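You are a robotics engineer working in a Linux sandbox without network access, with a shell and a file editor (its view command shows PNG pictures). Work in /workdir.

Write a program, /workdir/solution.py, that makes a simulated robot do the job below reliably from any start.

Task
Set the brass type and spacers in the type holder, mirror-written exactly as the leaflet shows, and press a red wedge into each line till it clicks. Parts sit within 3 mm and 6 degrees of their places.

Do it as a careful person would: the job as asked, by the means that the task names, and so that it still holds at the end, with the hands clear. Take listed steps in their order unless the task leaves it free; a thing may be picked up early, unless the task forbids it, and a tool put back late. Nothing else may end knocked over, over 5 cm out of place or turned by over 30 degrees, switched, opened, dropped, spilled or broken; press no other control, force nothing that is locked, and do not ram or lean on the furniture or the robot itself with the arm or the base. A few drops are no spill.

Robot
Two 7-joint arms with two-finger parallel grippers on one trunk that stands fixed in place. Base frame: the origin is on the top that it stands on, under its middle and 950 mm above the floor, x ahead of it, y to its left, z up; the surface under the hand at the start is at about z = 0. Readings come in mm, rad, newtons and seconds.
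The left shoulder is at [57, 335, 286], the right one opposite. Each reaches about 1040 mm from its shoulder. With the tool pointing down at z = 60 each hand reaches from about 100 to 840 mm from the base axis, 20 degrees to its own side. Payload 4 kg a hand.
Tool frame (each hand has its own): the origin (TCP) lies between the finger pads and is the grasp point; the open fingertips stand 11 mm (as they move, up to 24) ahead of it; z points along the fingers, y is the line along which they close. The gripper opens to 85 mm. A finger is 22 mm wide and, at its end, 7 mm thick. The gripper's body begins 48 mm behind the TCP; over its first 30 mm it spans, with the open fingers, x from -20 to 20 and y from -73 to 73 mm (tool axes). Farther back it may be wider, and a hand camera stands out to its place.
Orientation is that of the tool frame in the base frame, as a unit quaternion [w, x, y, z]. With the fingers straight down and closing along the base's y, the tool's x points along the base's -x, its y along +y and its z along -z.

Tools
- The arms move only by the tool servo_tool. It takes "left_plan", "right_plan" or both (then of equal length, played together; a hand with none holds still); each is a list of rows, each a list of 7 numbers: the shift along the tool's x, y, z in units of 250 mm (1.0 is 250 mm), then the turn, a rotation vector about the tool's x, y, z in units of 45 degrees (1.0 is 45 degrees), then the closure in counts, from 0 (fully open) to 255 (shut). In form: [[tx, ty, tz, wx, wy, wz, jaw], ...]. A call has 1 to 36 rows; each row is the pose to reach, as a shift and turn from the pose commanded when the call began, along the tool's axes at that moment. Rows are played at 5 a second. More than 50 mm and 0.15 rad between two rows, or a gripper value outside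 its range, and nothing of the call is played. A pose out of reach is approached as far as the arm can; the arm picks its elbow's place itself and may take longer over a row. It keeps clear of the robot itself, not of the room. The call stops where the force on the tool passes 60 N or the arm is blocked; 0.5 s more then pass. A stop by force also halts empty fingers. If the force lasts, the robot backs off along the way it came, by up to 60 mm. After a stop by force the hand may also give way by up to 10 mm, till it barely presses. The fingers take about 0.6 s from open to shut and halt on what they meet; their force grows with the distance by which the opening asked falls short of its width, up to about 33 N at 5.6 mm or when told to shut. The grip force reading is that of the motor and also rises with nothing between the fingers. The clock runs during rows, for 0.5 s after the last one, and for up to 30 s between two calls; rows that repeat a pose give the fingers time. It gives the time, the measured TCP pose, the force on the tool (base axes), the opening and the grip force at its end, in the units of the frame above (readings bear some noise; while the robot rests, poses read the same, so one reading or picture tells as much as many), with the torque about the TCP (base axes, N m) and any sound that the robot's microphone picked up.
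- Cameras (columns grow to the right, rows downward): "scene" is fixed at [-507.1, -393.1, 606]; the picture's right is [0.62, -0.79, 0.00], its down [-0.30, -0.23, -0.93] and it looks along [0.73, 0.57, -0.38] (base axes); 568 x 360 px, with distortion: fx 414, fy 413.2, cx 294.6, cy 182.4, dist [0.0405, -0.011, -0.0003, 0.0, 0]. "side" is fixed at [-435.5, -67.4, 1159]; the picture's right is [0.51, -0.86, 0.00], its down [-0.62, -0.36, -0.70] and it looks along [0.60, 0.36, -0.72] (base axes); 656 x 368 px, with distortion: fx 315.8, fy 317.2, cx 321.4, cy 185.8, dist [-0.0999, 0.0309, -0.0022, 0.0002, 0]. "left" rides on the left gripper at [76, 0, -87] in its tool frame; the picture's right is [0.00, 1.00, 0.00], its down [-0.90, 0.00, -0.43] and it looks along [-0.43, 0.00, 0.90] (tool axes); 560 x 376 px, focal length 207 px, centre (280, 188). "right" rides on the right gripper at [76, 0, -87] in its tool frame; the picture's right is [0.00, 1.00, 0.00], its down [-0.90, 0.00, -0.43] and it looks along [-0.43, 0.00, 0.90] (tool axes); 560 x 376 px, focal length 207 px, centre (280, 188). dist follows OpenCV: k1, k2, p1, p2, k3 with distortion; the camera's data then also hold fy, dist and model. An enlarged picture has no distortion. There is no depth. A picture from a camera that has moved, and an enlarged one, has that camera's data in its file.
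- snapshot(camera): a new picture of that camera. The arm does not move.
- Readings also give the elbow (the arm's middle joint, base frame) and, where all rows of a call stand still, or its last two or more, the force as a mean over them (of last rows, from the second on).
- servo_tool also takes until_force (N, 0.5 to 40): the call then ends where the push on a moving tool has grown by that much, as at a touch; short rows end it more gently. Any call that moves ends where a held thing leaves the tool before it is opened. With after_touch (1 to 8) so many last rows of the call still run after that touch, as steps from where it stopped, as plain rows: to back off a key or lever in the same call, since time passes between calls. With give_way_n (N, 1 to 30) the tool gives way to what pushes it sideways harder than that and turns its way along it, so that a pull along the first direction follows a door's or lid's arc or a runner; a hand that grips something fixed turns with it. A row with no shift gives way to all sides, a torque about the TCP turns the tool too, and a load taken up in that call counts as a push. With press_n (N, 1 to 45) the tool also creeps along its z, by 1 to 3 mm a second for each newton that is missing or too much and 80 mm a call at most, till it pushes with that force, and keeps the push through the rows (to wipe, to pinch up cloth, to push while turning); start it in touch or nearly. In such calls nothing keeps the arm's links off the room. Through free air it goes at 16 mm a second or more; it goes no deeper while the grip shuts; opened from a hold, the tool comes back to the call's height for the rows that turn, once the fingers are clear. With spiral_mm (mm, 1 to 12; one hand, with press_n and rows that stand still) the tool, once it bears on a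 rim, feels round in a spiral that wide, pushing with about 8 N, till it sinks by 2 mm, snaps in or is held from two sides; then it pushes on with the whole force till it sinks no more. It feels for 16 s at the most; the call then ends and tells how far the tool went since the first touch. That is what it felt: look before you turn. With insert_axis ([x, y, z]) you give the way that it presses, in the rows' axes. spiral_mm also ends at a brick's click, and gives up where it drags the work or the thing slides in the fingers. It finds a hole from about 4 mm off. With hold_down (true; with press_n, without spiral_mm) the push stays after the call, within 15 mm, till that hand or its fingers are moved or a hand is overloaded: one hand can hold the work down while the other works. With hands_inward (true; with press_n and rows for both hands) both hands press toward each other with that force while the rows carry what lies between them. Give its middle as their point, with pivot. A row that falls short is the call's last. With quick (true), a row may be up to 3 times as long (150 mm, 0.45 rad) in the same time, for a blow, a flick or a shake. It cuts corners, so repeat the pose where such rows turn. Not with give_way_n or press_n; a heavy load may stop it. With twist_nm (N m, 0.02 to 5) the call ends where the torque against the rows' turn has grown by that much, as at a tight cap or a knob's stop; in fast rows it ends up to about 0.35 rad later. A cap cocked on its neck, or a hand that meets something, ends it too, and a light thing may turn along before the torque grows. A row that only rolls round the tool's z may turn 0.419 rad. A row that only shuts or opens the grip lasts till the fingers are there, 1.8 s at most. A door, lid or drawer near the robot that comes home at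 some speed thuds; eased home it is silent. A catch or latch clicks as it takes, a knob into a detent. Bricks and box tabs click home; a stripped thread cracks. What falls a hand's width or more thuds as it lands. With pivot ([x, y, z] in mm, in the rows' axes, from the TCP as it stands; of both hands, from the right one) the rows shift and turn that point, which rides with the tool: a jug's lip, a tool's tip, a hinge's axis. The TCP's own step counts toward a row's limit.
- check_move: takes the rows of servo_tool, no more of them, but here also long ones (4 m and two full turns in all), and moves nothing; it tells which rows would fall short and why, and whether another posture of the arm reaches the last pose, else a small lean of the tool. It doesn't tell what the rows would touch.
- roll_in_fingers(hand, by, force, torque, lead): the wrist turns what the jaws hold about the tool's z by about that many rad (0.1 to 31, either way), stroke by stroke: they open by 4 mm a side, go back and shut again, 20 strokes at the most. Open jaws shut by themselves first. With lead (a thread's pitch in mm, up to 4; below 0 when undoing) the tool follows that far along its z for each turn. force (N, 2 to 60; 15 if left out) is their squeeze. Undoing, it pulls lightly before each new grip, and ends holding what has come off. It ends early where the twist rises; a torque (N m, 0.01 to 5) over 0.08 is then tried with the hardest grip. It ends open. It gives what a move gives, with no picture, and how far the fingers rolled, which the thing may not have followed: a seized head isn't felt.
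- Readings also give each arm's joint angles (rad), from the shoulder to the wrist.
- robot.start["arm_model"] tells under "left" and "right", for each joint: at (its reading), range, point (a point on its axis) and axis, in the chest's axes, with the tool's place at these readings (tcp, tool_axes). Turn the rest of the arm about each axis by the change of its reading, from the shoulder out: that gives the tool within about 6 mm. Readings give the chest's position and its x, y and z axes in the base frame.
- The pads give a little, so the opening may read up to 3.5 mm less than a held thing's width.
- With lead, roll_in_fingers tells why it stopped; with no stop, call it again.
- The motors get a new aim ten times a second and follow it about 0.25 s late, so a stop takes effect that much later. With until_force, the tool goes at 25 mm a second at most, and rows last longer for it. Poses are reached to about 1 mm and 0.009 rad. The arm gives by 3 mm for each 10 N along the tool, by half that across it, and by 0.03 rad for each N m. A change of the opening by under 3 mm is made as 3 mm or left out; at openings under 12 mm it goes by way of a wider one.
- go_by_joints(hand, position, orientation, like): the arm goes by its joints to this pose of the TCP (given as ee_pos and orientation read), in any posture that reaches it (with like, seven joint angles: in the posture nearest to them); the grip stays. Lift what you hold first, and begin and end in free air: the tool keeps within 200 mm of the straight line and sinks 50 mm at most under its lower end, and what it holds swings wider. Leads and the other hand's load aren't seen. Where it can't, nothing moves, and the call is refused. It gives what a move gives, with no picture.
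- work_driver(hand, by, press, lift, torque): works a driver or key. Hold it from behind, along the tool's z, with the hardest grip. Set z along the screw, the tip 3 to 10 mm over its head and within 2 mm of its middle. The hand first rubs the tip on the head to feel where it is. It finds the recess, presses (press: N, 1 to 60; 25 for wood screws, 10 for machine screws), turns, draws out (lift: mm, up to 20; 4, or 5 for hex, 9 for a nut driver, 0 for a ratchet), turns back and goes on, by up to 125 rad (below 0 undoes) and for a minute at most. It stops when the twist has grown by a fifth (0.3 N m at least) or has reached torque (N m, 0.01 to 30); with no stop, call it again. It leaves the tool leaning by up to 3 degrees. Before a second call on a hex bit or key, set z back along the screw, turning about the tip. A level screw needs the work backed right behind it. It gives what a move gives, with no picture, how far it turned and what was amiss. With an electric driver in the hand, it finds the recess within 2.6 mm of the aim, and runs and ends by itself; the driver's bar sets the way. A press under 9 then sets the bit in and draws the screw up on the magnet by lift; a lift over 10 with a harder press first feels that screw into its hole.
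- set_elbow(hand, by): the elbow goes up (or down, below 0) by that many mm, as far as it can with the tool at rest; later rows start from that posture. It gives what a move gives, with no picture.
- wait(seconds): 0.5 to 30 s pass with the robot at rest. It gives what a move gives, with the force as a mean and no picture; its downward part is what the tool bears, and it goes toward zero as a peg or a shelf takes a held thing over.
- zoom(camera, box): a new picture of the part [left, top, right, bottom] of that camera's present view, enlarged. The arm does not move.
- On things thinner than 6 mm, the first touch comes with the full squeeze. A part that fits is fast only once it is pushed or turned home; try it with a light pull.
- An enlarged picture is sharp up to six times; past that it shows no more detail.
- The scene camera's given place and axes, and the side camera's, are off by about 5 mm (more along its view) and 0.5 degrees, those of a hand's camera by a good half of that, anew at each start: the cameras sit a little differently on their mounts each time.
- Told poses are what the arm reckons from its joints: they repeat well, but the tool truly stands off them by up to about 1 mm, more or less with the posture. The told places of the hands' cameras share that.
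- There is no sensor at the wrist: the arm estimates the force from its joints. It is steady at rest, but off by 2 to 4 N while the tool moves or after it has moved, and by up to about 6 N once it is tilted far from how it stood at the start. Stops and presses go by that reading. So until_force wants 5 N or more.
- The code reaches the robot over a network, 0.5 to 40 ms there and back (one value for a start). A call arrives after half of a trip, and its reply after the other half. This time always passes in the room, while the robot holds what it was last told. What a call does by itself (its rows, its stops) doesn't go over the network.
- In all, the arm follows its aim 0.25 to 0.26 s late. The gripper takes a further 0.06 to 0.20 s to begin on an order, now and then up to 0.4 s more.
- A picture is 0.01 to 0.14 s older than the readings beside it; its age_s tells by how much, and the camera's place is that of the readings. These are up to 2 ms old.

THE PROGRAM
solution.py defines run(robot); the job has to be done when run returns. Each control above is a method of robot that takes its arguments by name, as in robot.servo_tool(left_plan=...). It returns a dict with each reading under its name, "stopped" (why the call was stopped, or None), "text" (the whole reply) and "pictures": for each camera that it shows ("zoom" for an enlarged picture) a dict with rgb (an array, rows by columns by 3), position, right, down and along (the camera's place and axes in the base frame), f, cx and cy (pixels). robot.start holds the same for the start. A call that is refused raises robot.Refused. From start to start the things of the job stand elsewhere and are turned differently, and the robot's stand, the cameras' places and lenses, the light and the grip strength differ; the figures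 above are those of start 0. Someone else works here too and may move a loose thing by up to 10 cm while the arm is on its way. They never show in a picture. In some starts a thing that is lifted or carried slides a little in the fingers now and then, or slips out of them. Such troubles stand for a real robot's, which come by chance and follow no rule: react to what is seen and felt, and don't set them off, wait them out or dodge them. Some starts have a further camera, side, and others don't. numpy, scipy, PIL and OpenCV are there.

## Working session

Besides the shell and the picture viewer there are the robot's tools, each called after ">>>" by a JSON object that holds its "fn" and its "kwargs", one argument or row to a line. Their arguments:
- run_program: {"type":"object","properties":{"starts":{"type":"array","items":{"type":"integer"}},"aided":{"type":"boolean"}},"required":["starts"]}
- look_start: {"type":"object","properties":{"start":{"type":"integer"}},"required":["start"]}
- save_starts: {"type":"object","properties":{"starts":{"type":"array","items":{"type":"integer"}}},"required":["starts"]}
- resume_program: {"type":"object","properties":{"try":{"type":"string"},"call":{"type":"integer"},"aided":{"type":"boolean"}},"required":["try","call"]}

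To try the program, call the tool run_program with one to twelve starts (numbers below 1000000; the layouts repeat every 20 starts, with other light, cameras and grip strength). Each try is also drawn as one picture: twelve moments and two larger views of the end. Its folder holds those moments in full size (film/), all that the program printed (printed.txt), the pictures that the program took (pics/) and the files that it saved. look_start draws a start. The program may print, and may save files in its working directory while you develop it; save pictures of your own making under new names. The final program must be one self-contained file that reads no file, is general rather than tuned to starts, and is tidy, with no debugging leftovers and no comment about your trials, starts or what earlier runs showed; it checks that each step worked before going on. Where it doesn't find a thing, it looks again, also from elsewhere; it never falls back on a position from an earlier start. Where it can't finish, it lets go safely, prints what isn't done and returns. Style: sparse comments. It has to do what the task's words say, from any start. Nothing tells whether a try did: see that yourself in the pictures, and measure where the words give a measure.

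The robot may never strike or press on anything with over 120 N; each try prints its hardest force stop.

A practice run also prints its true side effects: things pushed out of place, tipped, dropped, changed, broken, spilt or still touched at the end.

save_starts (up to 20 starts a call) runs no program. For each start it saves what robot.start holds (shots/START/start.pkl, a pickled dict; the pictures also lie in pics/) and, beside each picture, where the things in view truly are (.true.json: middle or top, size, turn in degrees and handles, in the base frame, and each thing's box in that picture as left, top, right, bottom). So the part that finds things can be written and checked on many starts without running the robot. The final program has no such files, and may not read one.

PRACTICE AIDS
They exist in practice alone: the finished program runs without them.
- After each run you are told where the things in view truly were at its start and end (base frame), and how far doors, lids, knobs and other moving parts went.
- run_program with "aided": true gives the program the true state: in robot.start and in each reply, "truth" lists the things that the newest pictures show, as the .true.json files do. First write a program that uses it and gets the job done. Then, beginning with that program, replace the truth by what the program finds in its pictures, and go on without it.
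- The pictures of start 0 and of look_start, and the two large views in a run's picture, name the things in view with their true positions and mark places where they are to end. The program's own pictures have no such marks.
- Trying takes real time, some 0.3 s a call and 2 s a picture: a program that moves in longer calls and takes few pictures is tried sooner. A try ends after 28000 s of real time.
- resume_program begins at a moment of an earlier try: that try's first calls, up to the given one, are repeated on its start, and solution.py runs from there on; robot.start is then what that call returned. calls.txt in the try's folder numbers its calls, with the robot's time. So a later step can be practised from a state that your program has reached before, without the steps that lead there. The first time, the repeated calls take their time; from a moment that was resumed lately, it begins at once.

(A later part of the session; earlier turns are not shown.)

```bash
cd /workdir && cat > t46.py <<'E'
from t45 import *
def rgb(views,points):
    return np.vstack([v.sample(v.rgb,points[None])[0][v.sees(points)] for v in views]).mean(0)+3
for ks,sp_ in (([31,34,36,38],[259.16,13.19,18.02]),([213,215,217,219],[265.35,17.67,14.17]),([213,215,217,219],[260.03,14.16,18.75])):
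    views=[V[k] for k in ks]; s=np.array(sp_); pts=s+grid([-4,0,4],[-4,0,4]).reshape(-1,3)
    print(ks,colour_at(views,pts),rgb(views,pts))
    screens=holder.boxes
    blocks=[Piece(b,pose).fit(views,(2.5,1.8,1.2,0.8),screens) for b in BLANKS[1:] for pose in hunt(views,b,s,[holder])]
    for b in sorted(blocks,key=lambda b:-merit(b,screens))[:8]:
        pts=b.pose(grid([-2,0,2],[-3,0,3]).reshape(-1,3))
        print('   ',show(b),b.shape.half[0]*2,'merit %.0f'%merit(b,screens),colour_at(views,pts),rgb(views,pts))
E
python t46.py; grep -n "wide\"" dev/p2.py dev/p5.py | cut -c1-170
```

```text
[31, 34, 36, 38] brass [90.71 79.8  52.79]
    wide  sc   27 m 0.47 at [265.4  17.8  14.1] up [-0.  -0.5  0.9] lean 29 low -0.2 yaw 73 26.9 merit 33 brass [118.41 101.26  60.61]
    wide  sc   31 m 0.50 at [265.6  17.5  14.4] up [-0.   0.9  0.5] lean 27 low 0.5 yaw 73 26.9 merit 31 brass [103.24  86.99  51.55]
    blank sc   25 m 0.47 at [263.7  12.2  13.7] up [-0.1 -0.5  0.9] lean 28 low -1.1 yaw 76 14.0 merit 23 brass [104.24  86.85  50.08]
    blank sc   15 m 0.40 at [264.8  11.8  14.7] up [-0.   0.8  0.6] lean 38 low -0.5 yaw 64 14.0 merit 15 brass [108.65  90.01  51.2 ]
    thin  sc   13 m 0.41 at [268.3  13.4   6.3] up [ 1.  -0.1  0. ] lean 8 low 0.8 yaw 165 7.7 merit 13 brass [108.44  85.43  44.1 ]
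    blank sc   20 m 0.42 at [263.6  12.4  13.5] up [ 0.1 -0.5  0.9] lean 28 low -2.0 yaw 71 18.0 merit 11 brass [104.44  87.07  50.43]
    thin  sc   13 m 0.41 at [266.9  13.    7.9] up [-1.   0.2  0.1] lean 12 low 1.2 yaw 77 7.7 merit 10 brass [119.28  96.15  50.6 ]
    blank sc   10 m 0.37 at [266.9  13.9   8.1] up [-1.   0.2  0.1] lean 15 low 0.0 yaw 77 9.0 merit 10 brass [117.88  95.49  51.1 ]
[213, 215, 217, 219] brass [91.94 79.06 50.81]
    wide  sc   17 m 0.40 at [265.2  17.7  14.1] up [-0.  -0.5  0.9] lean 29 low -0.2 yaw 74 26.9 merit 23 brass [108.23  93.47  56.87]
    wide  sc   20 m 0.42 at [265.4  17.5  14.2] up [-0.   0.9  0.5] lean 27 low 0.2 yaw 72 26.9 merit 20 brass [122.1  108.96  66.69]
    blank sc   22 m 0.43 at [265.6  14.6  15.2] up [-0.5  0.9 -0. ] lean 28 low 1.7 yaw 73 18.0 merit 15 brass [106.34  93.94  57.58]
    blank sc   12 m 0.38 at [263.6  12.   14.4] up [-0.1 -0.5  0.9] lean 28 low -0.5 yaw 76 14.0 merit 12 brass [92.83 80.37 49.75]
    blank sc    9 m 0.37 at [264.8  12.6  16.4] up [0.1 0.8 0.6] lean 38 low 1.1 yaw 77 14.0 merit 7 brass [103.72  93.18  57.74]
    blank sc    6 m 0.34 at [263.6   9.4  14.5] up [ 0.8 -0.   0.6] lean 36 low 0.5 yaw 164 18.0 merit 6 brass [106.13  91.45  54.66]
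    thin  sc   -1 m 0.29 at [270.   12.1  20.3] up [-0.4  0.1  0.9] lean 26 low 8.8 yaw 166 7.7 merit 5 brass [119.15  94.02  47.73]
    blank sc    4 m 0.33 at [263.8  12.7  15.2] up [ 0.1 -0.4  0.9] lean 27 low 0.3 yaw 67 14.0 merit 4 brass [88.63 75.67 46.29]
[213, 215, 217, 219] brass [81.   74.4  51.16]
    wide  sc   25 m 0.45 at [265.1  17.5  14.1] up [-0.  -0.5  0.9] lean 28 low -0.1 yaw 74 26.9 merit 31 brass [106.77  91.9   55.61]
    blank sc   15 m 0.39 at [263.2  11.2  14.2] up [ 0.  -0.5  0.9] lean 27 low -0.4 yaw 74 18.0 merit 15 brass [92.67 78.96 48.14]
    blank sc   14 m 0.39 at [264.4  14.7  14.5] up [0.9 0.  0.5] lean 31 low 1.0 yaw 161 18.0 merit 13 brass [118.41 107.48  67.11]
    blank sc   10 m 0.37 at [263.5  12.4  14.3] up [0.1 0.9 0.5] lean 28 low -0.4 yaw 80 14.0 merit 10 brass [103.66  91.97  56.5 ]
    blank sc    9 m 0.36 at [263.9  12.4  14.6] up [ 0.1 -0.5  0.9] lean 27 low -0.3 yaw 66 14.0 merit 9 brass [90.6  77.85 47.8 ]
    blank sc    8 m 0.35 at [262.7   9.6  14.1] up [ 0.9 -0.   0.5] lean 31 low 0.6 yaw 164 18.0 merit 8 brass [96.32 84.17 52.03]
    blank sc    7 m 0.34 at [263.5  11.8  14.8] up [-0.1 -0.5  0.9] lean 27 low 0.1 yaw 76 14.0 merit 7 brass [90.95 77.86 47.88]
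    thin  sc    8 m 0.37 at [258.2  10.8  22. ] up [ 0.6 -0.1  0.8] lean 38 low 10.8 yaw 164 7.7 merit 6 brass [59.55 52.75 37.95]
dev/p2.py:137:BLANKS = [Shape("blank", "red", 12, 21.3), SHAPES["thin"], SHAPES["wide"],
dev/p2.py:197:        elif colour == "grey" or block.name == "wide":
dev/p2.py:198:            poses = [(SHAPES[name], block.pose * Pose(R=about(EX, roll))) for name in ("wide", "thin") for roll in (0, 90)]
dev/p5.py:264:            piece.sure = covered(piece.pose.p) and piece.score > (28 if piece.name == "wide" else 20)
```

```bash
cd /workdir && python - <<'E'
from sub import sub
old='''    guesses = []
    for block in sorted(blocks, key=lambda block: -merit(block, screens))[:2]:
        colour = colour_at(views, block.pose(grid([-2, 0, 2], [-3, 0, 3]).reshape(-1, 3)))
        if colour == "red":
            poses = [(shape, block.pose * Pose(R=Q)) for shape, Q, _ in POSTURES[colour]]
        elif colour == "grey" or block.name == "wide":
            poses = [(SHAPES[name], block.pose * Pose(R=about(EX, roll))) for name in ("wide", "thin") for roll in (0, 90)]
        else:
            poses = [(Shape("blank", "brass", width, 21.5), block.pose) for width in (8.8, 13, 14.5, 16, 17.5, 19)]
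        guesses += [Piece(shape, pose).fit(views, (2.0, 1.2, 0.8, 0.6), screens) for shape, pose in poses if colour != "black"]
    return best_of(guesses, views, screens)
'''
new='''    blocks.sort(key=lambda block: -merit(block, screens))
    brass = [block for block in blocks[2:] if block.shape.colour == "brass"]
    pieces = [piece_like(group, views, screens) for group in (blocks[:2], brass[:2])]
    return max(filter(None, pieces), key=lambda piece: merit(piece, screens), default=None)
'''
sub('p2',old,new)
sub('p2','''def tumbled_piece(''','''def piece_like(blocks, views, screens):
    """The best piece in the place of one of these blank boxes."""
    guesses = []
    for block in blocks:
        colour = colour_at(views, block.pose(grid([-2, 0, 2], [-3, 0, 3]).reshape(-1, 3)))
        if colour == "red":
            poses = [(shape, block.pose * Pose(R=Q)) for shape, Q, _ in POSTURES[colour]]
        elif colour == "grey" or block.name == "wide":
            poses = [(SHAPES[name], block.pose * Pose(R=about(EX, roll))) for name in ("wide", "thin") for roll in (0, 90)]
        else:
            poses = [(Shape("blank", "brass", width, 21.5), block.pose) for width in (8.8, 13, 14.5, 16, 17.5, 19)]
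        guesses += [Piece(shape, pose).fit(views, (2.0, 1.2, 0.8, 0.6), screens) for shape, pose in poses if colour != "black"]
    return best_of(guesses, views, screens)


def tumbled_piece(''')
E
time python t45.py | grep -v piece_under; ls runs/*/near* | wc -l; ls runs/*/survey* | wc -l; for d in runs/*; do echo -n "${d#runs/}:$(ls $d | grep -c near)/$(ls $d | grep -c survey)/$(ls $d/pics 2>/dev/null| grep -c zoom.png) "; done; ls shots shots/15 shots/15/pics
```

```text
[31, 34, 36, 38]
   tumbled_piece [259.16  13.19  18.02] S     sc  152 m 0.73 at [263.6  12.3  13.9] up [ 0.  -0.5  0.9] lean 28 low -0.6 yaw 72
found S     sc  152 m 0.73 at [263.6  12.3  13.9] up [ 0.  -0.5  0.9] lean 28 low -0.6 yaw 72
near
found S     sc  170 m 0.75 at [263.5  12.2  14.1] up [ 0.  -0.5  0.9] lean 28 low -0.3 yaw 72
[232, 234, 236, 238]
   tumbled_piece [259.01  12.84  18.35] S     sc  144 m 0.71 at [263.6  12.2  14.1] up [ 0.  -0.5  0.9] lean 27 low -0.3 yaw 72
found S     sc  144 m 0.71 at [263.6  12.2  14.1] up [ 0.  -0.5  0.9] lean 27 low -0.3 yaw 72
[359, 361, 363, 365]
   tumbled_piece [258.46  12.33  18.08] S     sc  145 m 0.71 at [263.5  12.1  14. ] up [ 0.  -0.5  0.9] lean 27 low -0.4 yaw 73
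found S     sc  145 m 0.71 at [263.5  12.1  14. ] up [ 0.  -0.5  0.9] lean 27 low -0.4 yaw 73
931
212
002_start0:0/0/0 003_start0:0/0/0 004_start0:0/0/0 004_start14:0/0/0 005_start1:0/0/0 005_start13:0/0/0 005_start15:0/0/0 005_start17:0/0/0 005_start18:0/0/0 005_start19:0/0/0 005_start2:0/0/0 005_start3:0/0/0 005_start4:0/0/0 005_start6:0/0/0 005_start8:0/0/0 005_start9:0/0/0 006_start3:0/0/0 007_start14:5/1/0 007_start2:11/1/0 008_start19:0/1/0 008_start3:0/1/0 009_start19:0/0/0 010_start19:0/0/0 011_start13:4/1/0 011_start14:2/1/0 011_start15:4/1/0 011_start19:2/1/0 011_start2:5/4/0 011_start8:1/1/0 012_start22:14/1/0 012_start28:26/1/0 012_start33:18/1/0 012_start34:22/2/0 012_start35:14/1/0 012_start39:18/4/0 013_start40:16/1/0 013_start41:12/1/0 013_start43:18/4/0 013_start45:10/1/0 013_start47:6/2/0 013_start50:16/2/0 014_start42:0/1/0 014_start44:0/1/0 014_start46:11/4/0 014_start48:13/1/0 014_start49:8/1/0 014_start51:7/1/0 014_start52:10/2/0 014_start53:11/1/0 014_start54:20/1/0 014_start55:15/5/0 014_start56:9/2/0 014_start57:0/1/0 015_start49:0/0/0 016_start49:0/0/0 017_start59:9/1/0 017_start62:24/6/0 017_start64:19/2/0 017_start69:13/1/0 017_start74:12/2/0 017_start77:9/1/0 018_start64:0/0/0 019_start41:0/0/0 019_start59:0/0/0 019_start64:0/0/0 019_start69:0/0/0 019_start74:0/0/0 019_start77:0/0/0 020_start41:35/8/291 020_start64:17/4/168 020_start69:17/2/227 020_start74:29/10/307 021_start60:22/1/212 021_start61:32/10/333 021_start63:20/4/215 021_start65:10/1/138 021_start66:9/1/135 021_start67:6/1/115 022_start41:31/7/302 022_start64:28/42/1068 022_start69:31/8/324 022_start74:33/12/345 023_start67:11/4/119 024_start67:19/6/208 025_start58:12/1/151 025_start68:16/3/188 025_start70:14/1/162 025_start71:16/3/185 025_start72:15/3/181 025_start73:16/1/170 026_start75:0/0/158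 026_start76:0/0/124 026_start78:0/0/157 026_start79:0/0/196 026_start82:0/0/145 026_start84:0/0/156 027_start1000:0/0/174 027_start2001:0/0/154 027_start30003:0/0/224 027_start409:0/0/202 027_start5014:0/0/132 027_start617:0/0/131 028_start62:2/0/19 029_start83:12/1/150 029_start85:22/4/241 029_start86:8/1/126 029_start87:6/1/114 029_start89:13/1/156 029_start96:14/3/170 030_start85:1/0/16 031_start100:0/0/198 031_start102:0/0/145 031_start109:0/0/165 031_start111:0/0/173 031_start114:0/0/144 031_start117:0/0/131 032_start108:0/0/164 032_start123:0/0/163 032_start125:0/0/138 032_start132:0/0/145 032_start136:0/0/131 032_start139:0/0/132 033_start141:0/0/174 033_start144:0/0/156 033_start150:0/0/169 033_start153:0/0/174 033_start155:0/0/154 033_start158:0/0/166 shots:
0
1
10
11
12
13
14
15
16
17
18
19
2
3
4
5
6
7
8
9

shots/15:
pics
start.pkl

shots/15/pics:
000_left.json
000_left.png
000_left.true.json
000_right.json
000_right.png
000_right.true.json
000_scene.json
000_scene.png
000_scene.true.json
000_side.json
000_side.png
000_side.true.json
real	1m33.421s
user	1m13.772s
sys	0m12.604s
```

```bash
cd /workdir && cat > t47.py <<'E'
from lib import *
import lib
last=[]; pl=lib.piece_like; tp=lib.tumbled_piece; cur=['']
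def pl_(*a):
    r=pl(*a); last.append(r); return r
def tp_(views,spot,known,screens):
    last.clear(); r=tp(views,spot,known,screens); a,b=last
    if r is not a and merit(r,screens)>16:
        print('CHANGED',cur[0],'\n    old',a and show(a)+' merit %.0f'%merit(a,screens),'\n    new',show(r),'merit %.0f'%merit(r,screens),flush=True)
    elif a and b and a.shape.colour!='brass': print('kept',cur[0],show(a),'merit %.0f'%merit(a,screens),'vs',b.name,'%.0f'%merit(b,screens),flush=True)
    return r
lib.piece_like=pl_; lib.tumbled_piece=tp_
fs=sorted(glob.glob('runs/02*/near*.pkl')+glob.glob('runs/017*/near*.pkl'),reverse=True)[int(sys.argv[1])::2]
for f in fs:
    try:
        d=L(f); S=state(d['state']); views=unpack(d['views']); spot=d['spot']; cur[0]=f[5:]
        guess=[p for p in S.loose if np.linalg.norm(p.pose.p[:2]-spot[:2])<0.5]
        S.loose=[p for p in S.loose if np.linalg.norm(p.pose.p[:2]-spot[:2])>8]
        J=Job.__new__(Job); J.scene=S
        found,_=J.take_stock(views,spot[:2],np.array([30,30]),lambda p:np.linalg.norm(p[:2]-spot[:2])<18,guess,d.get('top',37))
        print('done',f[5:],[(p.name,round(p.score),round(p.lean)) for p in found],flush=True)
    except Exception as e: print('ERR',f,repr(e),flush=True)
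E
(python t47.py 0 > a.txt 2>&1 &) ; (python t47.py 1 > b.txt 2>&1 &) ; sleep 420; cat a.txt b.txt | grep -c done; ls runs/02*/near* runs/017*/near* | wc -l; cat a.txt b.txt | grep -v ^done | cut -c1-200 | head -80
```

```text
61
602
CHANGED 029_start85/near0590.pkl 
    old L     sc   14 m 0.42 at [316.6 -15.9   7.2] up [-1. -0. -0.] lean 1 low 0.6 yaw -0 merit 14 
    new L     sc   17 m 0.44 at [316.8 -15.8   6.9] up [-1. -0.  0.] lean 1 low 0.5 yaw -0 merit 17
CHANGED 029_start85/near0316.pkl 
    old R     sc   57 m 0.56 at [256.1 -34.4   9.8] up [-1. -0.  0.] lean 1 low 1.0 yaw -95 merit 56 
    new R     sc   62 m 0.56 at [256.1 -34.5   9.9] up [-1. -0.  0.] lean 2 low 0.9 yaw -95 merit 61
CHANGED 029_start85/near0316.pkl 
    old R     sc   57 m 0.56 at [256.1 -34.4   9.8] up [-1. -0.  0.] lean 1 low 1.0 yaw -95 merit 56 
    new R     sc   57 m 0.56 at [256.1 -34.4   9.8] up [-1. -0.  0.] lean 1 low 0.9 yaw -95 merit 56
CHANGED 029_start85/near0316.pkl 
    old R     sc   57 m 0.56 at [256.1 -34.4   9.8] up [-1. -0.  0.] lean 1 low 1.0 yaw -95 merit 56 
    new R     sc   58 m 0.56 at [256.1 -34.4   9.8] up [-1. -0.  0.] lean 1 low 0.9 yaw -95 merit 57
CHANGED 029_start85/near0177.pkl 
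    old S     sc   45 m 0.55 at [500.7 159.7   8.7] up [-1. -0. -0.] lean 2 low 0.5 yaw -0 merit 45 
    new U     sc   46 m 0.54 at [500.8 159.7   8.4] up [-1. -0.  0.] lean 1 low 0.1 yaw 90 merit 46
CHANGED 029_start85/near0177.pkl 
    old S     sc   45 m 0.55 at [500.7 159.7   8.7] up [ 1.  0. -0.] lean 2 low 0.5 yaw 180 merit 45 
    new U     sc   47 m 0.55 at [500.8 159.7   8.4] up [-1. -0.  0.] lean 1 low 0.0 yaw 90 merit 47
CHANGED 029_start85/near0177.pkl 
    old S     sc   45 m 0.55 at [500.7 159.7   8.7] up [-1. -0. -0.] lean 2 low 0.5 yaw -0 merit 45 
    new U     sc   45 m 0.54 at [500.8 159.7   8.4] up [-1. -0.  0.] lean 1 low 0.1 yaw 90 merit 45
CHANGED 029_start89/near0155.pkl 
    old N     sc   56 m 0.53 at [489.9 266.9   8.2] up [-1.   0.   0.1] lean 4 low -0.1 yaw -120 merit 56 
    new N     sc   67 m 0.55 at [490.2 267.3   8.2] up [-1.  0.  0.] lean 1 low 0.4 yaw -120 merit 67
CHANGED 029_start89/near0155.pkl 
    old N     sc   55 m 0.53 at [489.9 266.9   8.3] up [-1.   0.   0.1] lean 4 low -0.1 yaw -120 merit 55 
    new N     sc   60 m 0.53 at [490.  267.1   8.1] up [-1.   0.   0.1] lean 3 low 0.0 yaw -120 merit 60
CHANGED 029_start89/near0155.pkl 
    old N     sc   55 m 0.53 at [489.9 266.9   8.2] up [-1.   0.   0.1] lean 4 low -0.1 yaw -120 merit 55 
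    new N     sc   56 m 0.53 at [489.9 266.9   8.2] up [-1.   0.   0.1] lean 4 low -0.1 yaw -120 merit 56
kept 029_start85/near0228.pkl thin  sc   15 m 0.44 at [ 290.7 -135.9    7.1] up [ 0.9 -0.   0.3] lean 19 low 0.0 yaw -0 merit 15 vs thin 15
```

```bash
cd /workdir && python - <<'E'
from sub import sub
sub('p2','''def tumbled_piece(views, spot, known, screens):
    """A piece that lies near the spot at any slant."""
    views = sorted((view for view in views if view.sees(spot)), key=lambda view: view.pixel_size(spot))[:5]
    colour = colour_at(views, spot + grid([-4, 0, 4], [-4, 0, 4]).reshape(-1, 3))
    blanks = {"red": BLANKS[:1], "grey": BLANKS[1:3]}.get(colour, BLANKS[2:]) if len(views) > 1 else []
    blocks = [Piece(blank, pose).fit(views, (2.5, 1.8, 1.2, 0.8), screens)
              for blank in blanks for pose in hunt(views, blank, spot, known)]
    blocks.sort(key=lambda block: -merit(block, screens))
''','''def blocks_near(spot, blanks, views, known, screens):
    """Blank boxes fitted to what lies near the spot, best first."""
    blocks = [Piece(blank, pose).fit(views, (2.5, 1.8, 1.2, 0.8), screens)
              for blank in blanks for pose in hunt(views, blank, spot, known)]
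    return sorted(blocks, key=lambda block: -merit(block, screens))


def tumbled_piece(views, spot, known, screens):
    """A piece that lies near the spot at any slant."""
    views = sorted((view for view in views if view.sees(spot)), key=lambda view: view.pixel_size(spot))[:5]
    colour = colour_at(views, spot + grid([-4, 0, 4], [-4, 0, 4]).reshape(-1, 3))
    blanks = {"red": BLANKS[:1], "grey": BLANKS[1:3]}.get(colour, BLANKS[2:]) if len(views) > 1 else []
    blocks = blocks_near(spot, blanks, views, known, screens)
''')
E
sed -n 262,312p dev/p5.py; cat a.txt b.txt | grep -c done
```

```text
                log('  first', show(piece))
                piece = self.read_from_the_side(piece)
            piece.sure = covered(piece.pose.p) and piece.score > (28 if piece.name == "wide" else 20)
            log('  examined', show(piece), piece.sure)
            if piece.sure:
                scene.forget_clutter(piece)
                if piece.lean < 6 and abs(piece.bottom) < 1.5:
                    piece.pose = piece.lying_at(piece.pose.p)
            if piece.sure or not covered(piece.pose.p) and piece.score > 22:
                scene.loose.append(piece)

    def stand_in_for(self, name):
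        """A lying letter of about this width that was taken for one of which there are too many."""
        counts, shape = Counter(piece.name for piece in self.scene.loose + self.forme.pieces if piece.sure), SHAPES[name]
        for piece in sorted(self.scene.loose, key=lambda p: not self.just_handled(p)):
            if (piece.sure and shape.glyph and piece.shape.glyph and not piece.standing
                    and counts[piece.name] > STOCK[piece.name] and abs(piece.shape.half[0] - shape.half[0]) < 1.3):
                piece.shape = shape
                return piece

    def just_handled(self, piece):
        return self.last_seen is not None and np.linalg.norm(piece.pose.p[:2] - self.last_seen[:2]) < 28

    def find(self, name):
        """A piece of this name whose pose is known; looks ever farther afield for it."""
        scene, searches = self.scene, [self.TILES, self.OUTER_TILES, self.TILES]
        if self.to_search is not None:
            self.survey([self.to_search[:2] - scene.anchor], anywhere=True)
            self.to_search = None
        elif self.last_seen is not None:
            searches.insert(0, [self.last_seen[:2] - scene.anchor])
        for _ in range(60):
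            named = sorted((p for p in scene.loose if p.name == name),
                           key=lambda p: (not self.just_handled(p), not p.sure, not p.upright, -p.score))
            if named and named[0].sure:
                return named[0]
            if piece := self.stand_in_for(name):
                return piece
            unsure = sorted((p for p in scene.loose if not p.sure and (p.shape.colour == "red") == (name == "wedge")),
                            key=lambda p: (p.shape.colour != SHAPES[name].colour, -p.score))
            if named or unsure:
                self.examine((named + unsure)[0])
            elif searches:
                self.survey(searches.pop(0), anywhere=True)
            else:
                break
        raise GiveUp(f"no {name} was found")

    def view_holder(self):
        """Two views of the whole holder, which is refitted to them."""
        for _ in range(2):
66
```

```bash
cd /workdir && python - <<'E'
from sub import sub
sub('p5','''    def stand_in_for(self, name):
        """A lying letter of about this width that was taken for one of which there are too many."""
        counts, shape = Counter(piece.name for piece in self.scene.loose + self.forme.pieces if piece.sure), SHAPES[name]
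        for piece in sorted(self.scene.loose, key=lambda p: not self.just_handled(p)):
            if (piece.sure and shape.glyph and piece.shape.glyph and not piece.standing
                    and counts[piece.name] > STOCK[piece.name] and abs(piece.shape.half[0] - shape.half[0]) < 1.3):
                piece.shape = shape
                return piece
''','''    def surplus(self):
        """The pieces that may have been misread, since there are too many of their name."""
        counts = Counter(piece.name for piece in self.scene.loose + self.forme.pieces if piece.sure)
        return [p for p in self.scene.loose if p.sure and counts[p.name] > STOCK[p.name] and not (p.standing and p.shape.glyph)]

    def stand_in_for(self, name):
        """A surplus letter of about this width."""
        shape = SHAPES[name]
        for piece in sorted(self.surplus(), key=lambda p: not self.just_handled(p)):
            if shape.glyph and piece.shape.glyph and abs(piece.shape.half[0] - shape.half[0]) < 1.3:
                piece.shape = shape
                return piece

    def reconsider(self, name):
        """Looks at the surplus pieces again, for one that has the size and colour of this name."""
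        holder, shape, rivals = self.scene.holder, SHAPES[name], []
        blank = Shape("blank", shape.colour, *2 * shape.half[::2])
        for piece in self.surplus():
            views = self.scan_closely(piece.pose.p)
            rival = best_of(blocks_near(piece.pose.p, [blank], views, [holder], holder.boxes), views, holder.boxes)
            log('  reconsidered', show(piece), 'as', rival and show(rival))
            if rival and rival.score > max(20, piece.score - 15):
                rivals.append((rival.score - piece.score, piece, rival.pose))
        if not rivals:
            raise GiveUp(f"no {name} was found")
        _, piece, pose = max(rivals, key=lambda rival: rival[0])
        piece.shape, piece.pose = shape, pose
        return piece
''')
sub('p5','''                break
        raise GiveUp(f"no {name} was found")
''','''                break
        return self.reconsider(name)
''')
sub('p5','''        views = self.scan(spot, (34, 28), self.LOOK_HEIGHT + top - 37, 65, top)
''','''        views = self.scan_closely(spot)
''')
sub('p5','''    def take_stock(self''','''    def scan_closely(self, spot):
        top = self.top_near(spot, 15)
        return self.scan(spot, (34, 28), self.LOOK_HEIGHT + top - 37, 65, top)

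    def take_stock(self''')
E
sed -n '/def examine/,/def surplus/p' dev/p5.py
cat > t48.py <<'E'
from lib import *
raw,hp,hR=L('v155.pkl'); V={k:unpack(r) for k,r in raw.items()}; holder=Piece(Holder(),Pose(hp,hR))
J=Job.__new__(Job); S=state(glob.glob('runs/029_start85/state_start*')[0]); S.holder=holder; J.scene=S; J.forme=holder.shape; J.last_seen=None
near={(263,12):(213,215,217,219),(351,-165):(204,206,208,210),(300,32):(194,197,199,201)}
J.scan_closely=lambda s:[V[k] for k in min(near.items(),key=lambda kv:np.linalg.norm(s[:2]-kv[0]))[1]]
for name in('S','N','M','I','thin','wedge'):
    S.loose=[]
    for c in list(near)[1:]:
        found,_=find_pieces(J.scan_closely(np.array(c)),np.array(c,float),np.array([30,30]),[holder]) if name=='S' else (0,0)
        if found: near[c+()]=near[c]; globals().setdefault('keepers',[]).append(max((p for p in found if np.linalg.norm(p.pose.p[:2]-c)<18),key=lambda p:p.score))
    w=Piece(SHAPES['wide'],Pose([265.2,17.6,14.5],about(EZ,72)@about(EX,-29))).fit(J.scan_closely(np.array([263,12])))
    w.score=34; S.loose=[w]+[Piece(p.shape,p.pose) for p in keepers]
    for p,q in zip(S.loose[1:],keepers): p.score,p.match=q.score,q.match
    for p in S.loose: p.sure=True
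    print('==',name)
    try: print('->',show(J.reconsider(name)))
    except GiveUp as e: print(e)
E
time python t48.py
```

```text
    def examine(self, guess):
        """Looks closely at where a piece seems to be and notes afresh what lies there."""
        scene, spot, half = self.scene, guess.pose.p, np.array([30, 30])
        top = self.top_near(spot, 15)
        views = self.scan_closely(spot)
        keep('near%04d' % _count[0], dict(views=pack(views), spot=spot, top=top, state=snapshot(self)))

        def covered(point):
            return np.linalg.norm(point[:2] - spot[:2]) < 18

        scene.loose = [piece for piece in scene.loose if np.linalg.norm(piece.pose.p[:2] - spot[:2]) > 8]
        for piece in self.take_stock(views, spot[:2], half, covered, [guess], top)[0]:
            scene.loose.remove(piece)
            if covered(piece.pose.p) and piece.shape.glyph and abs(piece.pose.R[2, 2]) < 0.72 and piece.score > 22:
                log('  first', show(piece))
                piece = self.read_from_the_side(piece)
            piece.sure = covered(piece.pose.p) and piece.score > (28 if piece.name == "wide" else 20)
            log('  examined', show(piece), piece.sure)
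            if piece.sure:
                scene.forget_clutter(piece)
                if piece.lean < 6 and abs(piece.bottom) < 1.5:
                    piece.pose = piece.lying_at(piece.pose.p)
            if piece.sure or not covered(piece.pose.p) and piece.score > 22:
                scene.loose.append(piece)

    def surplus(self):
== S
  reconsidered wide  sc   34 m 0.51 at [265.3  17.6  14.5] up [-0.  -0.5  0.9] lean 29 low 0.6 yaw 72 as S     sc  170 m 0.75 at [263.5  12.2  14.1] up [ 0.  -0.5  0.9] lean 28 low -0.3 yaw 72
  reconsidered wide  sc   66 m 0.72 at [ 351.8 -164.8   18.6] up [-0. -0.  1.] lean 0 low 8.5 yaw 90 as None
  reconsidered wide  sc   65 m 0.71 at [304.8  35.3  18.5] up [-0. -0.  1.] lean 1 low 8.4 yaw 90 as None
-> S     sc   34 m 0.51 at [263.5  12.2  14.1] up [ 0.  -0.5  0.9] lean 28 low -0.3 yaw 72
== N
  reconsidered wide  sc   34 m 0.51 at [265.3  17.6  14.5] up [-0.  -0.5  0.9] lean 29 low 0.6 yaw 72 as S     sc  170 m 0.75 at [263.5  12.2  14.1] up [ 0.  -0.5  0.9] lean 28 low -0.3 yaw 72
  reconsidered wide  sc   66 m 0.72 at [ 351.8 -164.8   18.6] up [-0. -0.  1.] lean 0 low 8.5 yaw 90 as None
  reconsidered wide  sc   65 m 0.71 at [304.8  35.3  18.5] up [-0. -0.  1.] lean 1 low 8.4 yaw 90 as None
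-> N     sc   34 m 0.51 at [263.5  12.2  14.1] up [ 0.  -0.5  0.9] lean 28 low -0.3 yaw 72
== M
  reconsidered wide  sc   34 m 0.51 at [265.3  17.6  14.5] up [-0.  -0.5  0.9] lean 29 low 0.6 yaw 72 as M     sc   21 m 0.43 at [264.4  14.8  14.4] up [-0.9  0.  -0.5] lean 30 low 0.6 yaw 162
  reconsidered wide  sc   66 m 0.72 at [ 351.8 -164.8   18.6] up [-0. -0.  1.] lean 0 low 8.5 yaw 90 as M     sc   28 m 0.52 at [ 351.8 -162.2   19. ] up [-1. -0. -0.] lean 0 low 9.4 yaw 90
  reconsidered wide  sc   65 m 0.71 at [304.8  35.3  18.5] up [-0. -0.  1.] lean 1 low 8.4 yaw 90 as M     sc   24 m 0.49 at [304.7  37.8  18.9] up [ 1.  0. -0.] lean 1 low 9.2 yaw -90
-> M     sc   34 m 0.51 at [264.4  14.8  14.4] up [-0.9  0.  -0.5] lean 30 low 0.6 yaw 162
== I
  reconsidered wide  sc   34 m 0.51 at [265.3  17.6  14.5] up [-0.  -0.5  0.9] lean 29 low 0.6 yaw 72 as None
  reconsidered wide  sc   66 m 0.72 at [ 351.8 -164.8   18.6] up [-0. -0.  1.] lean 0 low 8.5 yaw 90 as None
  reconsidered wide  sc   65 m 0.71 at [304.8  35.3  18.5] up [-0. -0.  1.] lean 1 low 8.4 yaw 90 as None
no I was found
== thin
  reconsidered wide  sc   34 m 0.51 at [265.3  17.6  14.5] up [-0.  -0.5  0.9] lean 29 low 0.6 yaw 72 as None
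  reconsidered wide  sc   66 m 0.72 at [ 351.8 -164.8   18.6] up [-0. -0.  1.] lean 0 low 8.5 yaw 90 as None
  reconsidered wide  sc   65 m 0.71 at [304.8  35.3  18.5] up [-0. -0.  1.] lean 1 low 8.4 yaw 90 as None
no thin was found
== wedge
  reconsidered wide  sc   34 m 0.51 at [265.3  17.6  14.5] up [-0.  -0.5  0.9] lean 29 low 0.6 yaw 72 as None
  reconsidered wide  sc   66 m 0.72 at [ 351.8 -164.8   18.6] up [-0. -0.  1.] lean 0 low 8.5 yaw 90 as None
  reconsidered wide  sc   65 m 0.71 at [304.8  35.3  18.5] up [-0. -0.  1.] lean 1 low 8.4 yaw 90 as None
no wedge was found
real	1m52.174s
user	0m47.562s
sys	0m16.145s
```

```bash
cd /workdir && python - <<'E'
from sub import sub
sub('p5','''            if rival and rival.score > max(20, piece.score - 15):
''','''            if rival and rival.score > max(20, piece.score - 15) and (rival.name == name or not rival.standing):
''')
sub('p5','''        top = self.top_near(spot, 15)
        views = self.scan_closely(spot)
        keep(''','''        views, top = self.scan_closely(spot), self.top_near(spot, 15)
        keep(''')
E
sleep 400; cat a.txt b.txt | grep -c ^done; cat > t49.py <<'E'
import re
t=open('a.txt').read()+open('b.txt').read()
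for m in re.finditer(r'CHANGED (\S+) \n    old (.*)\n    new (.*)',t):
    o,n=m[2],m[3]
    lean=lambda s:int(re.search(r'lean (\d+)',s)[1]); sc=lambda s:int(re.search(r'sc +(-?\d+)',s)[1])
    steel=lambda s:s.split()[0] in('wide','thin','wedge')
    if o=='None' or steel(o)!=steel(n) or abs(lean(o)-lean(n))>6 or sc(n)-sc(o)>15: print(m[1],'\n   ',o,'\n   ',n)
print(t.count('CHANGED'),t.count('ERR'))
for l in t.split('\n'):
    if l.startswith(('kept','ERR')): print(l[:170])
E
python t49.py
```

```text
149
029_start85/near0129.pkl 
    wide  sc   33 m 0.49 at [ 311.  -111.    24.8] up [ 0.  -0.6  0.8] lean 39 low 10.1 yaw -143 merit 36  
    U     sc   50 m 0.59 at [ 306.7 -114.1   24.2] up [ 0.   0.6 -0.8] lean 38 low 9.3 yaw 37 merit 50Traceback (most recent call last):
  File "/workdir/t49.py", line 7, in <module>
    if o=='None' or steel(o)!=steel(n) or abs(lean(o)-lean(n))>6 or sc(n)-sc(o)>15: print(m[1],'\n   ',o,'\n   ',n)
                                              ~~~~^^^
  File "/workdir/t49.py", line 5, in <lambda>
    lean=lambda s:int(re.search(r'lean (\d+)',s)[1]); sc=lambda s:int(re.search(r'sc +(-?\d+)',s)[1])
                      ~~~~~~~~~~~~~~~~~~~~~~~~~~^^^
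TypeError: 'NoneType' object is not subscriptable
```

```bash
cd /workdir && sed -i "s/if o=='None' or/if o.startswith('None') or/" t49.py && python t49.py; grep -n "^\[1[0-9][0-9] " runs/029_start85/log.txt | cut -c1-190 | head -30
```

```text
029_start85/near0129.pkl 
    wide  sc   33 m 0.49 at [ 311.  -111.    24.8] up [ 0.  -0.6  0.8] lean 39 low 10.1 yaw -143 merit 36  
    U     sc   50 m 0.59 at [ 306.7 -114.1   24.2] up [ 0.   0.6 -0.8] lean 38 low 9.3 yaw 37 merit 50
025_start72/near0304.pkl 
    None  
    T     sc   18 m 0.51 at [204.7  68.8   8. ] up [ 1.  0. -0.] lean 2 low 0.5 yaw 91 merit 18
20 0
kept 029_start85/near0228.pkl thin  sc   15 m 0.44 at [ 290.7 -135.9    7.1] up [ 0.9 -0.   0.3] lean 19 low 0.0 yaw -0 merit 15 vs thin 15
kept 025_start72/near0260.pkl thin  sc   14 m 0.43 at [292.   25.7   9.5] up [ 0.8 -0.1  0.7] lean 41 low -0.5 yaw -0 merit 14 vs thin 14
kept 025_start68/near0537.pkl wide  sc   13 m 0.39 at [ 293.5 -218.4   15.5] up [-0.3  0.4  0.9] lean 31 low -1.6 yaw -2 merit 12 vs thin 11
39:[100 892]   first I sc 64 m 0.62 at [294.8 -89.4  17.2] up [-1.  -0.1  0.2] lean 15 low 9.4 yaw 111
40:[103 939]   examined I sc 70 m 0.59 at [294.7 -89.5  17.6] up [1.  0.1 0.2] lean 15 low 9.8 yaw -69 True
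41:[113 994]   examined wide sc 62 m 0.69 at [ 352.5 -184.5   19.4] up [-0. -0.  1.] lean 1 low 9.2 yaw 90 True
42:[121 1080]   examined wide sc 60 m 0.68 at [305.2  15.4  19.4] up [ 0. -0.  1.] lean 0 low 9.3 yaw 90 True
43:[129 1170]   first U sc 50 m 0.59 at [ 306.7 -114.2   24.2] up [ 0.  -0.8 -0.6] lean 37 low 9.3 yaw 38
44:[131 1237]   examined U sc 48 m 0.60 at [ 306.6 -113.9   24.2] up [ 0.   0.6 -0.8] lean 36 low 9.2 yaw 37 True
45:[131 1238] plan U 133.41 ('[0.   7.87 3.9 ] [ 11.8  11.8 -89.4]', 161, 25.25, np.True_) [500.15 159.53  12.65] [ 142.8 -109.6    0. ]
46:[133 1251] hover U sc 51 m 0.69 at [ 306.4 -113.5   24.2] up [ 0.   0.6 -0.8] lean 36 low 9.2 yaw 37 shift [-0.17  0.42 -0.  ] -0.12
47:[136 1261] closed 16.10 16.25 0.05 [-0.11 -0.11 -0.19] [-0.8  1.3  2.3]
48:[139 1284] hold 0.77 0.77 [-0.47 -0.22  0.07] [-0.5  0.  -0. ] across 0.52 gap 16.10
49:[141 1293] put [-0.62  0.15  0.07] [1.6 0.9 3. ]
50:[143 1298] ===== U
51:[152 1325]   examined U sc 51 m 0.66 at [500.4 159.   12.8] up [ 0.  0. -1.] lean 0 low 0.1 yaw -75 True
52:[152 1328] plan U 132.94 ('[-3.89  0.    0.44] [ 54.1   0.  171.7]', 117, 30.0, np.True_) [500.15 159.53   8.12] [-69.3  69.3  69.3]
53:[154 1348] hover U sc 41 m 0.61 at [500.1 160.2  12.7] up [-0. -0. -1.] lean 0 low -0.0 yaw -75 shift [-0.27  1.22  0.  ] -0.08
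54:[157 1355] closed 20.80 21.00 0.00 [-0.01  0.34  0.08] [2.1 1.7 1.9]
55:[161 1395] hold 0.76 0.76 [-0.04 -0.    0.11] [0.  1.1 0. ] across 0.11 gap 20.80
56:[163 1402] put [ 0.36  0.48 -0.61] [2.2 0.2 3.2]
57:[165 1410] ===== U
58:[177 1483]   first S sc 45 m 0.55 at [500.7 159.7   8.7] up [-1. -0. -0.] lean 2 low 0.5 yaw -0
59:[181 1565]   examined U sc 50 m 0.55 at [500.7 159.8   8.7] up [ 1.  0. -0.] lean 1 low 0.5 yaw -90 True
60:[181 1566] plan U 110.78 ('[-1.72  0.   -0.25] [ -0. -90.  -0.]', 210, 30.0, np.True_) [500.15 204.53   8.12] [ 58.1 -75.7  58.1]
61:[183 1580] hover U sc 101 m 0.69 at [500.5 159.3   8.1] up [1. 0. 0.] lean 0 low 0.0 yaw -90 shift [-0.15 -0.49  0.  ] -0.48
62:[186 1588] closed 20.80 21.00 0.00 [-0.09 -0.24 -0.1 ] [0.8 0.4 0.9]
63:[190 1622] hold 0.77 0.77 [ 0.17 -0.33 -0.24] [0. 1. 0.] across 0.44 gap 20.80
64:[192 1630] put [0.47 0.13 0.18] [1.4 0.3 2.2]
65:[194 1636] ===== U
```

```bash
cd /workdir && pkill -f t47.py; cat a.txt b.txt > reg1.txt; python - <<'E'
import re,glob,os
done=set(re.findall(r'^done (\S+)',open('reg1.txt').read(),re.M)); out=[]
for lg in sorted(glob.glob('runs/02*/log.txt')+glob.glob('runs/01[3-7]*/log.txt'),reverse=True):
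    d=os.path.dirname(lg); ns=sorted(int(f[-8:-4]) for f in glob.glob(d+'/near*'))
    for m in re.finditer(r'^\[(\d+) \d+\]   examined (\S+) sc (\d+) .*up \[(.*?)\] lean (\d+).*True',open(lg).read(),re.M):
        up=abs(float(m[4].split()[-1])); steel=m[2] in('wide','thin')
        if steel and (up<0.99 or int(m[3])<45) or int(m[5])>10:
            n=[k for k in ns if k<=int(m[1])]
            if n and f'{d[5:]}/near{n[-1]:04d}.pkl' not in done: out.append((not steel,f'{d}/near{n[-1]:04d}.pkl',m[2],m[3],m[5]))
out.sort(key=lambda o:o[0]); print(len(out),sum(not o[0] for o in out))
open('targets.txt','w').write('\n'.join(' '.join(o[1:]) for o in out))
E
sed -i "s|^fs=.*|T={l.split()[0]:l.split()[1:] for l in open('targets.txt')}; fs=list(T)[int(sys.argv[1])::2]|; s|print('done',f\[5:\],|print('done',f[5:],T[f],|" t47.py
(python t47.py 0 > a.txt 2>&1 &) ; (python t47.py 1 > b.txt 2>&1 &) ; sleep 560; cat a.txt b.txt | grep -c ^done; python t49.py
```

```text
117 84
100
4 0
kept 022_start74/near0610.pkl wide  sc   21 m 0.45 at [157.5 -16.3  14.4] up [ 0.1 -0.4  0.9] lean 22 low -0.0 yaw -92 merit 27 vs S 25
kept 022_start64/near1156.pkl wide  sc   24 m 0.47 at [ 158.7 -168.4    8.8] up [-0. -0.  1.] lean 1 low -1.4 yaw -0 merit 25 vs S 8
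kept 022_start64/near1156.pkl wide  sc   24 m 0.47 at [ 159.  -168.6    8.5] up [-0.  0.  1.] lean 2 low -2.1 yaw 180 merit 19 vs S 11
kept 020_start74/near0482.pkl wide  sc   31 m 0.51 at [158.3 -19.2   8.2] up [-0. -0.  1.] lean 1 low -2.1 yaw 180 merit 26 vs S 18
kept 020_start74/near0658.pkl wide  sc   40 m 0.56 at [158.   80.8   8.2] up [0. 0. 1.] lean 2 low -2.2 yaw 180 merit 35 vs T 14
kept 022_start64/near0486.pkl wide  sc   24 m 0.48 at [159.1 -68.7   8.9] up [-0.  0.  1.] lean 3 low -1.9 yaw -180 merit 21 vs B 6
kept 022_start64/near2472.pkl wide  sc   24 m 0.46 at [ 158.6 -168.2    9.2] up [ 0. -0.  1.] lean 1 low -1.0 yaw -180 merit 28 vs S 12
kept 017_start62/near0395.pkl wide  sc   15 m 0.40 at [206.9  36.5  14. ] up [-0.1 -0.4  0.9] lean 24 low -1.0 yaw -89 merit 20 vs B 12
kept 017_start62/near0486.pkl wide  sc   18 m 0.44 at [206.8  35.2  14.5] up [ 0.1 -0.4  0.9] lean 26 low -0.2 yaw -92 merit 24 vs T 11
kept 014_start52/near0310.pkl wide  sc   17 m 0.40 at [297.3 -79.8  20.1] up [ 0.8 -0.4  0.4] lean 37 low 0.7 yaw -77 merit 17 vs thin 14
```

```bash
cd /workdir && python - <<'E'
from sub import sub
sub('p2','''    pieces = [piece_like(group, views, screens) for group in (blocks[:2], brass[:2])]
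    return max(filter(None, pieces), key=lambda piece: merit(piece, screens), default=None)
''','''    # A letter's blank box can fit worse than a spacer's, so the brass boxes get a hearing of their own.
    piece, letter = (piece_like(group, views, screens) for group in (blocks[:2], brass[:2]))
    return letter if letter and merit(letter, screens) > max(30, merit(piece, screens) if piece else 0) else piece
''')
sub('p5','rival.score > max(20, piece.score - 15)','rival.score > max(28, piece.score - 15)')
E
sleep 45; pkill -f t47.py; cat a.txt b.txt | grep ^done | cut -c6-150 | awk '{print}' | head -120 > reg2.txt; python - <<'E'
import re,ast
bad=0;n=0
for l in open('/workdir/a.txt').read().split('\n')+open('/workdir/b.txt').read().split('\n'):
    m=re.match(r"done (\S+) (\[.*?\]) (\[.*\])",l)
    if m:
        n+=1; want=ast.literal_eval(m[2]); got=ast.literal_eval(m[3])
        if want[0] not in [g[0] for g in got]: print(m[1],want,got)
print(n)
E
python t45.py | grep found & python t48.py | grep -v reconsidered; wait
```

```text
022_start74/near0610.pkl ['wide', '21', '22'] [('R', 27, 2)]
020_start41/near0257.pkl ['wide', '29', '1'] [('N', 63, 1)]
020_start74/near0187.pkl ['B', '67', '35'] [('R', 74, 35)]
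022_start64/near0371.pkl ['thin', '46', '25'] [('I', 61, 30)]
020_start74/near0109.pkl ['wide', '18', '18'] [('T', 26, 2)]
020_start74/near0490.pkl ['wide', '16', '10'] [('thin', 22, 4)]
021_start63/near0150.pkl ['E', '65', '29'] [('N', 52, 27)]
105
== S
-> S     sc   34 m 0.51 at [263.5  12.2  14.1] up [ 0.  -0.5  0.9] lean 28 low -0.3 yaw 72
== N
no N was found
== M
no M was found
== I
no I was found
== thin
no thin was found
== wedge
no wedge was found
found S     sc  152 m 0.73 at [263.6  12.3  13.9] up [ 0.  -0.5  0.9] lean 28 low -0.6 yaw 72
found S     sc  170 m 0.75 at [263.5  12.2  14.1] up [ 0.  -0.5  0.9] lean 28 low -0.3 yaw 72
found S     sc  144 m 0.71 at [263.6  12.2  14.1] up [ 0.  -0.5  0.9] lean 27 low -0.3 yaw 72
found S     sc  145 m 0.71 at [263.5  12.1  14. ] up [ 0.  -0.5  0.9] lean 27 low -0.4 yaw 73
```

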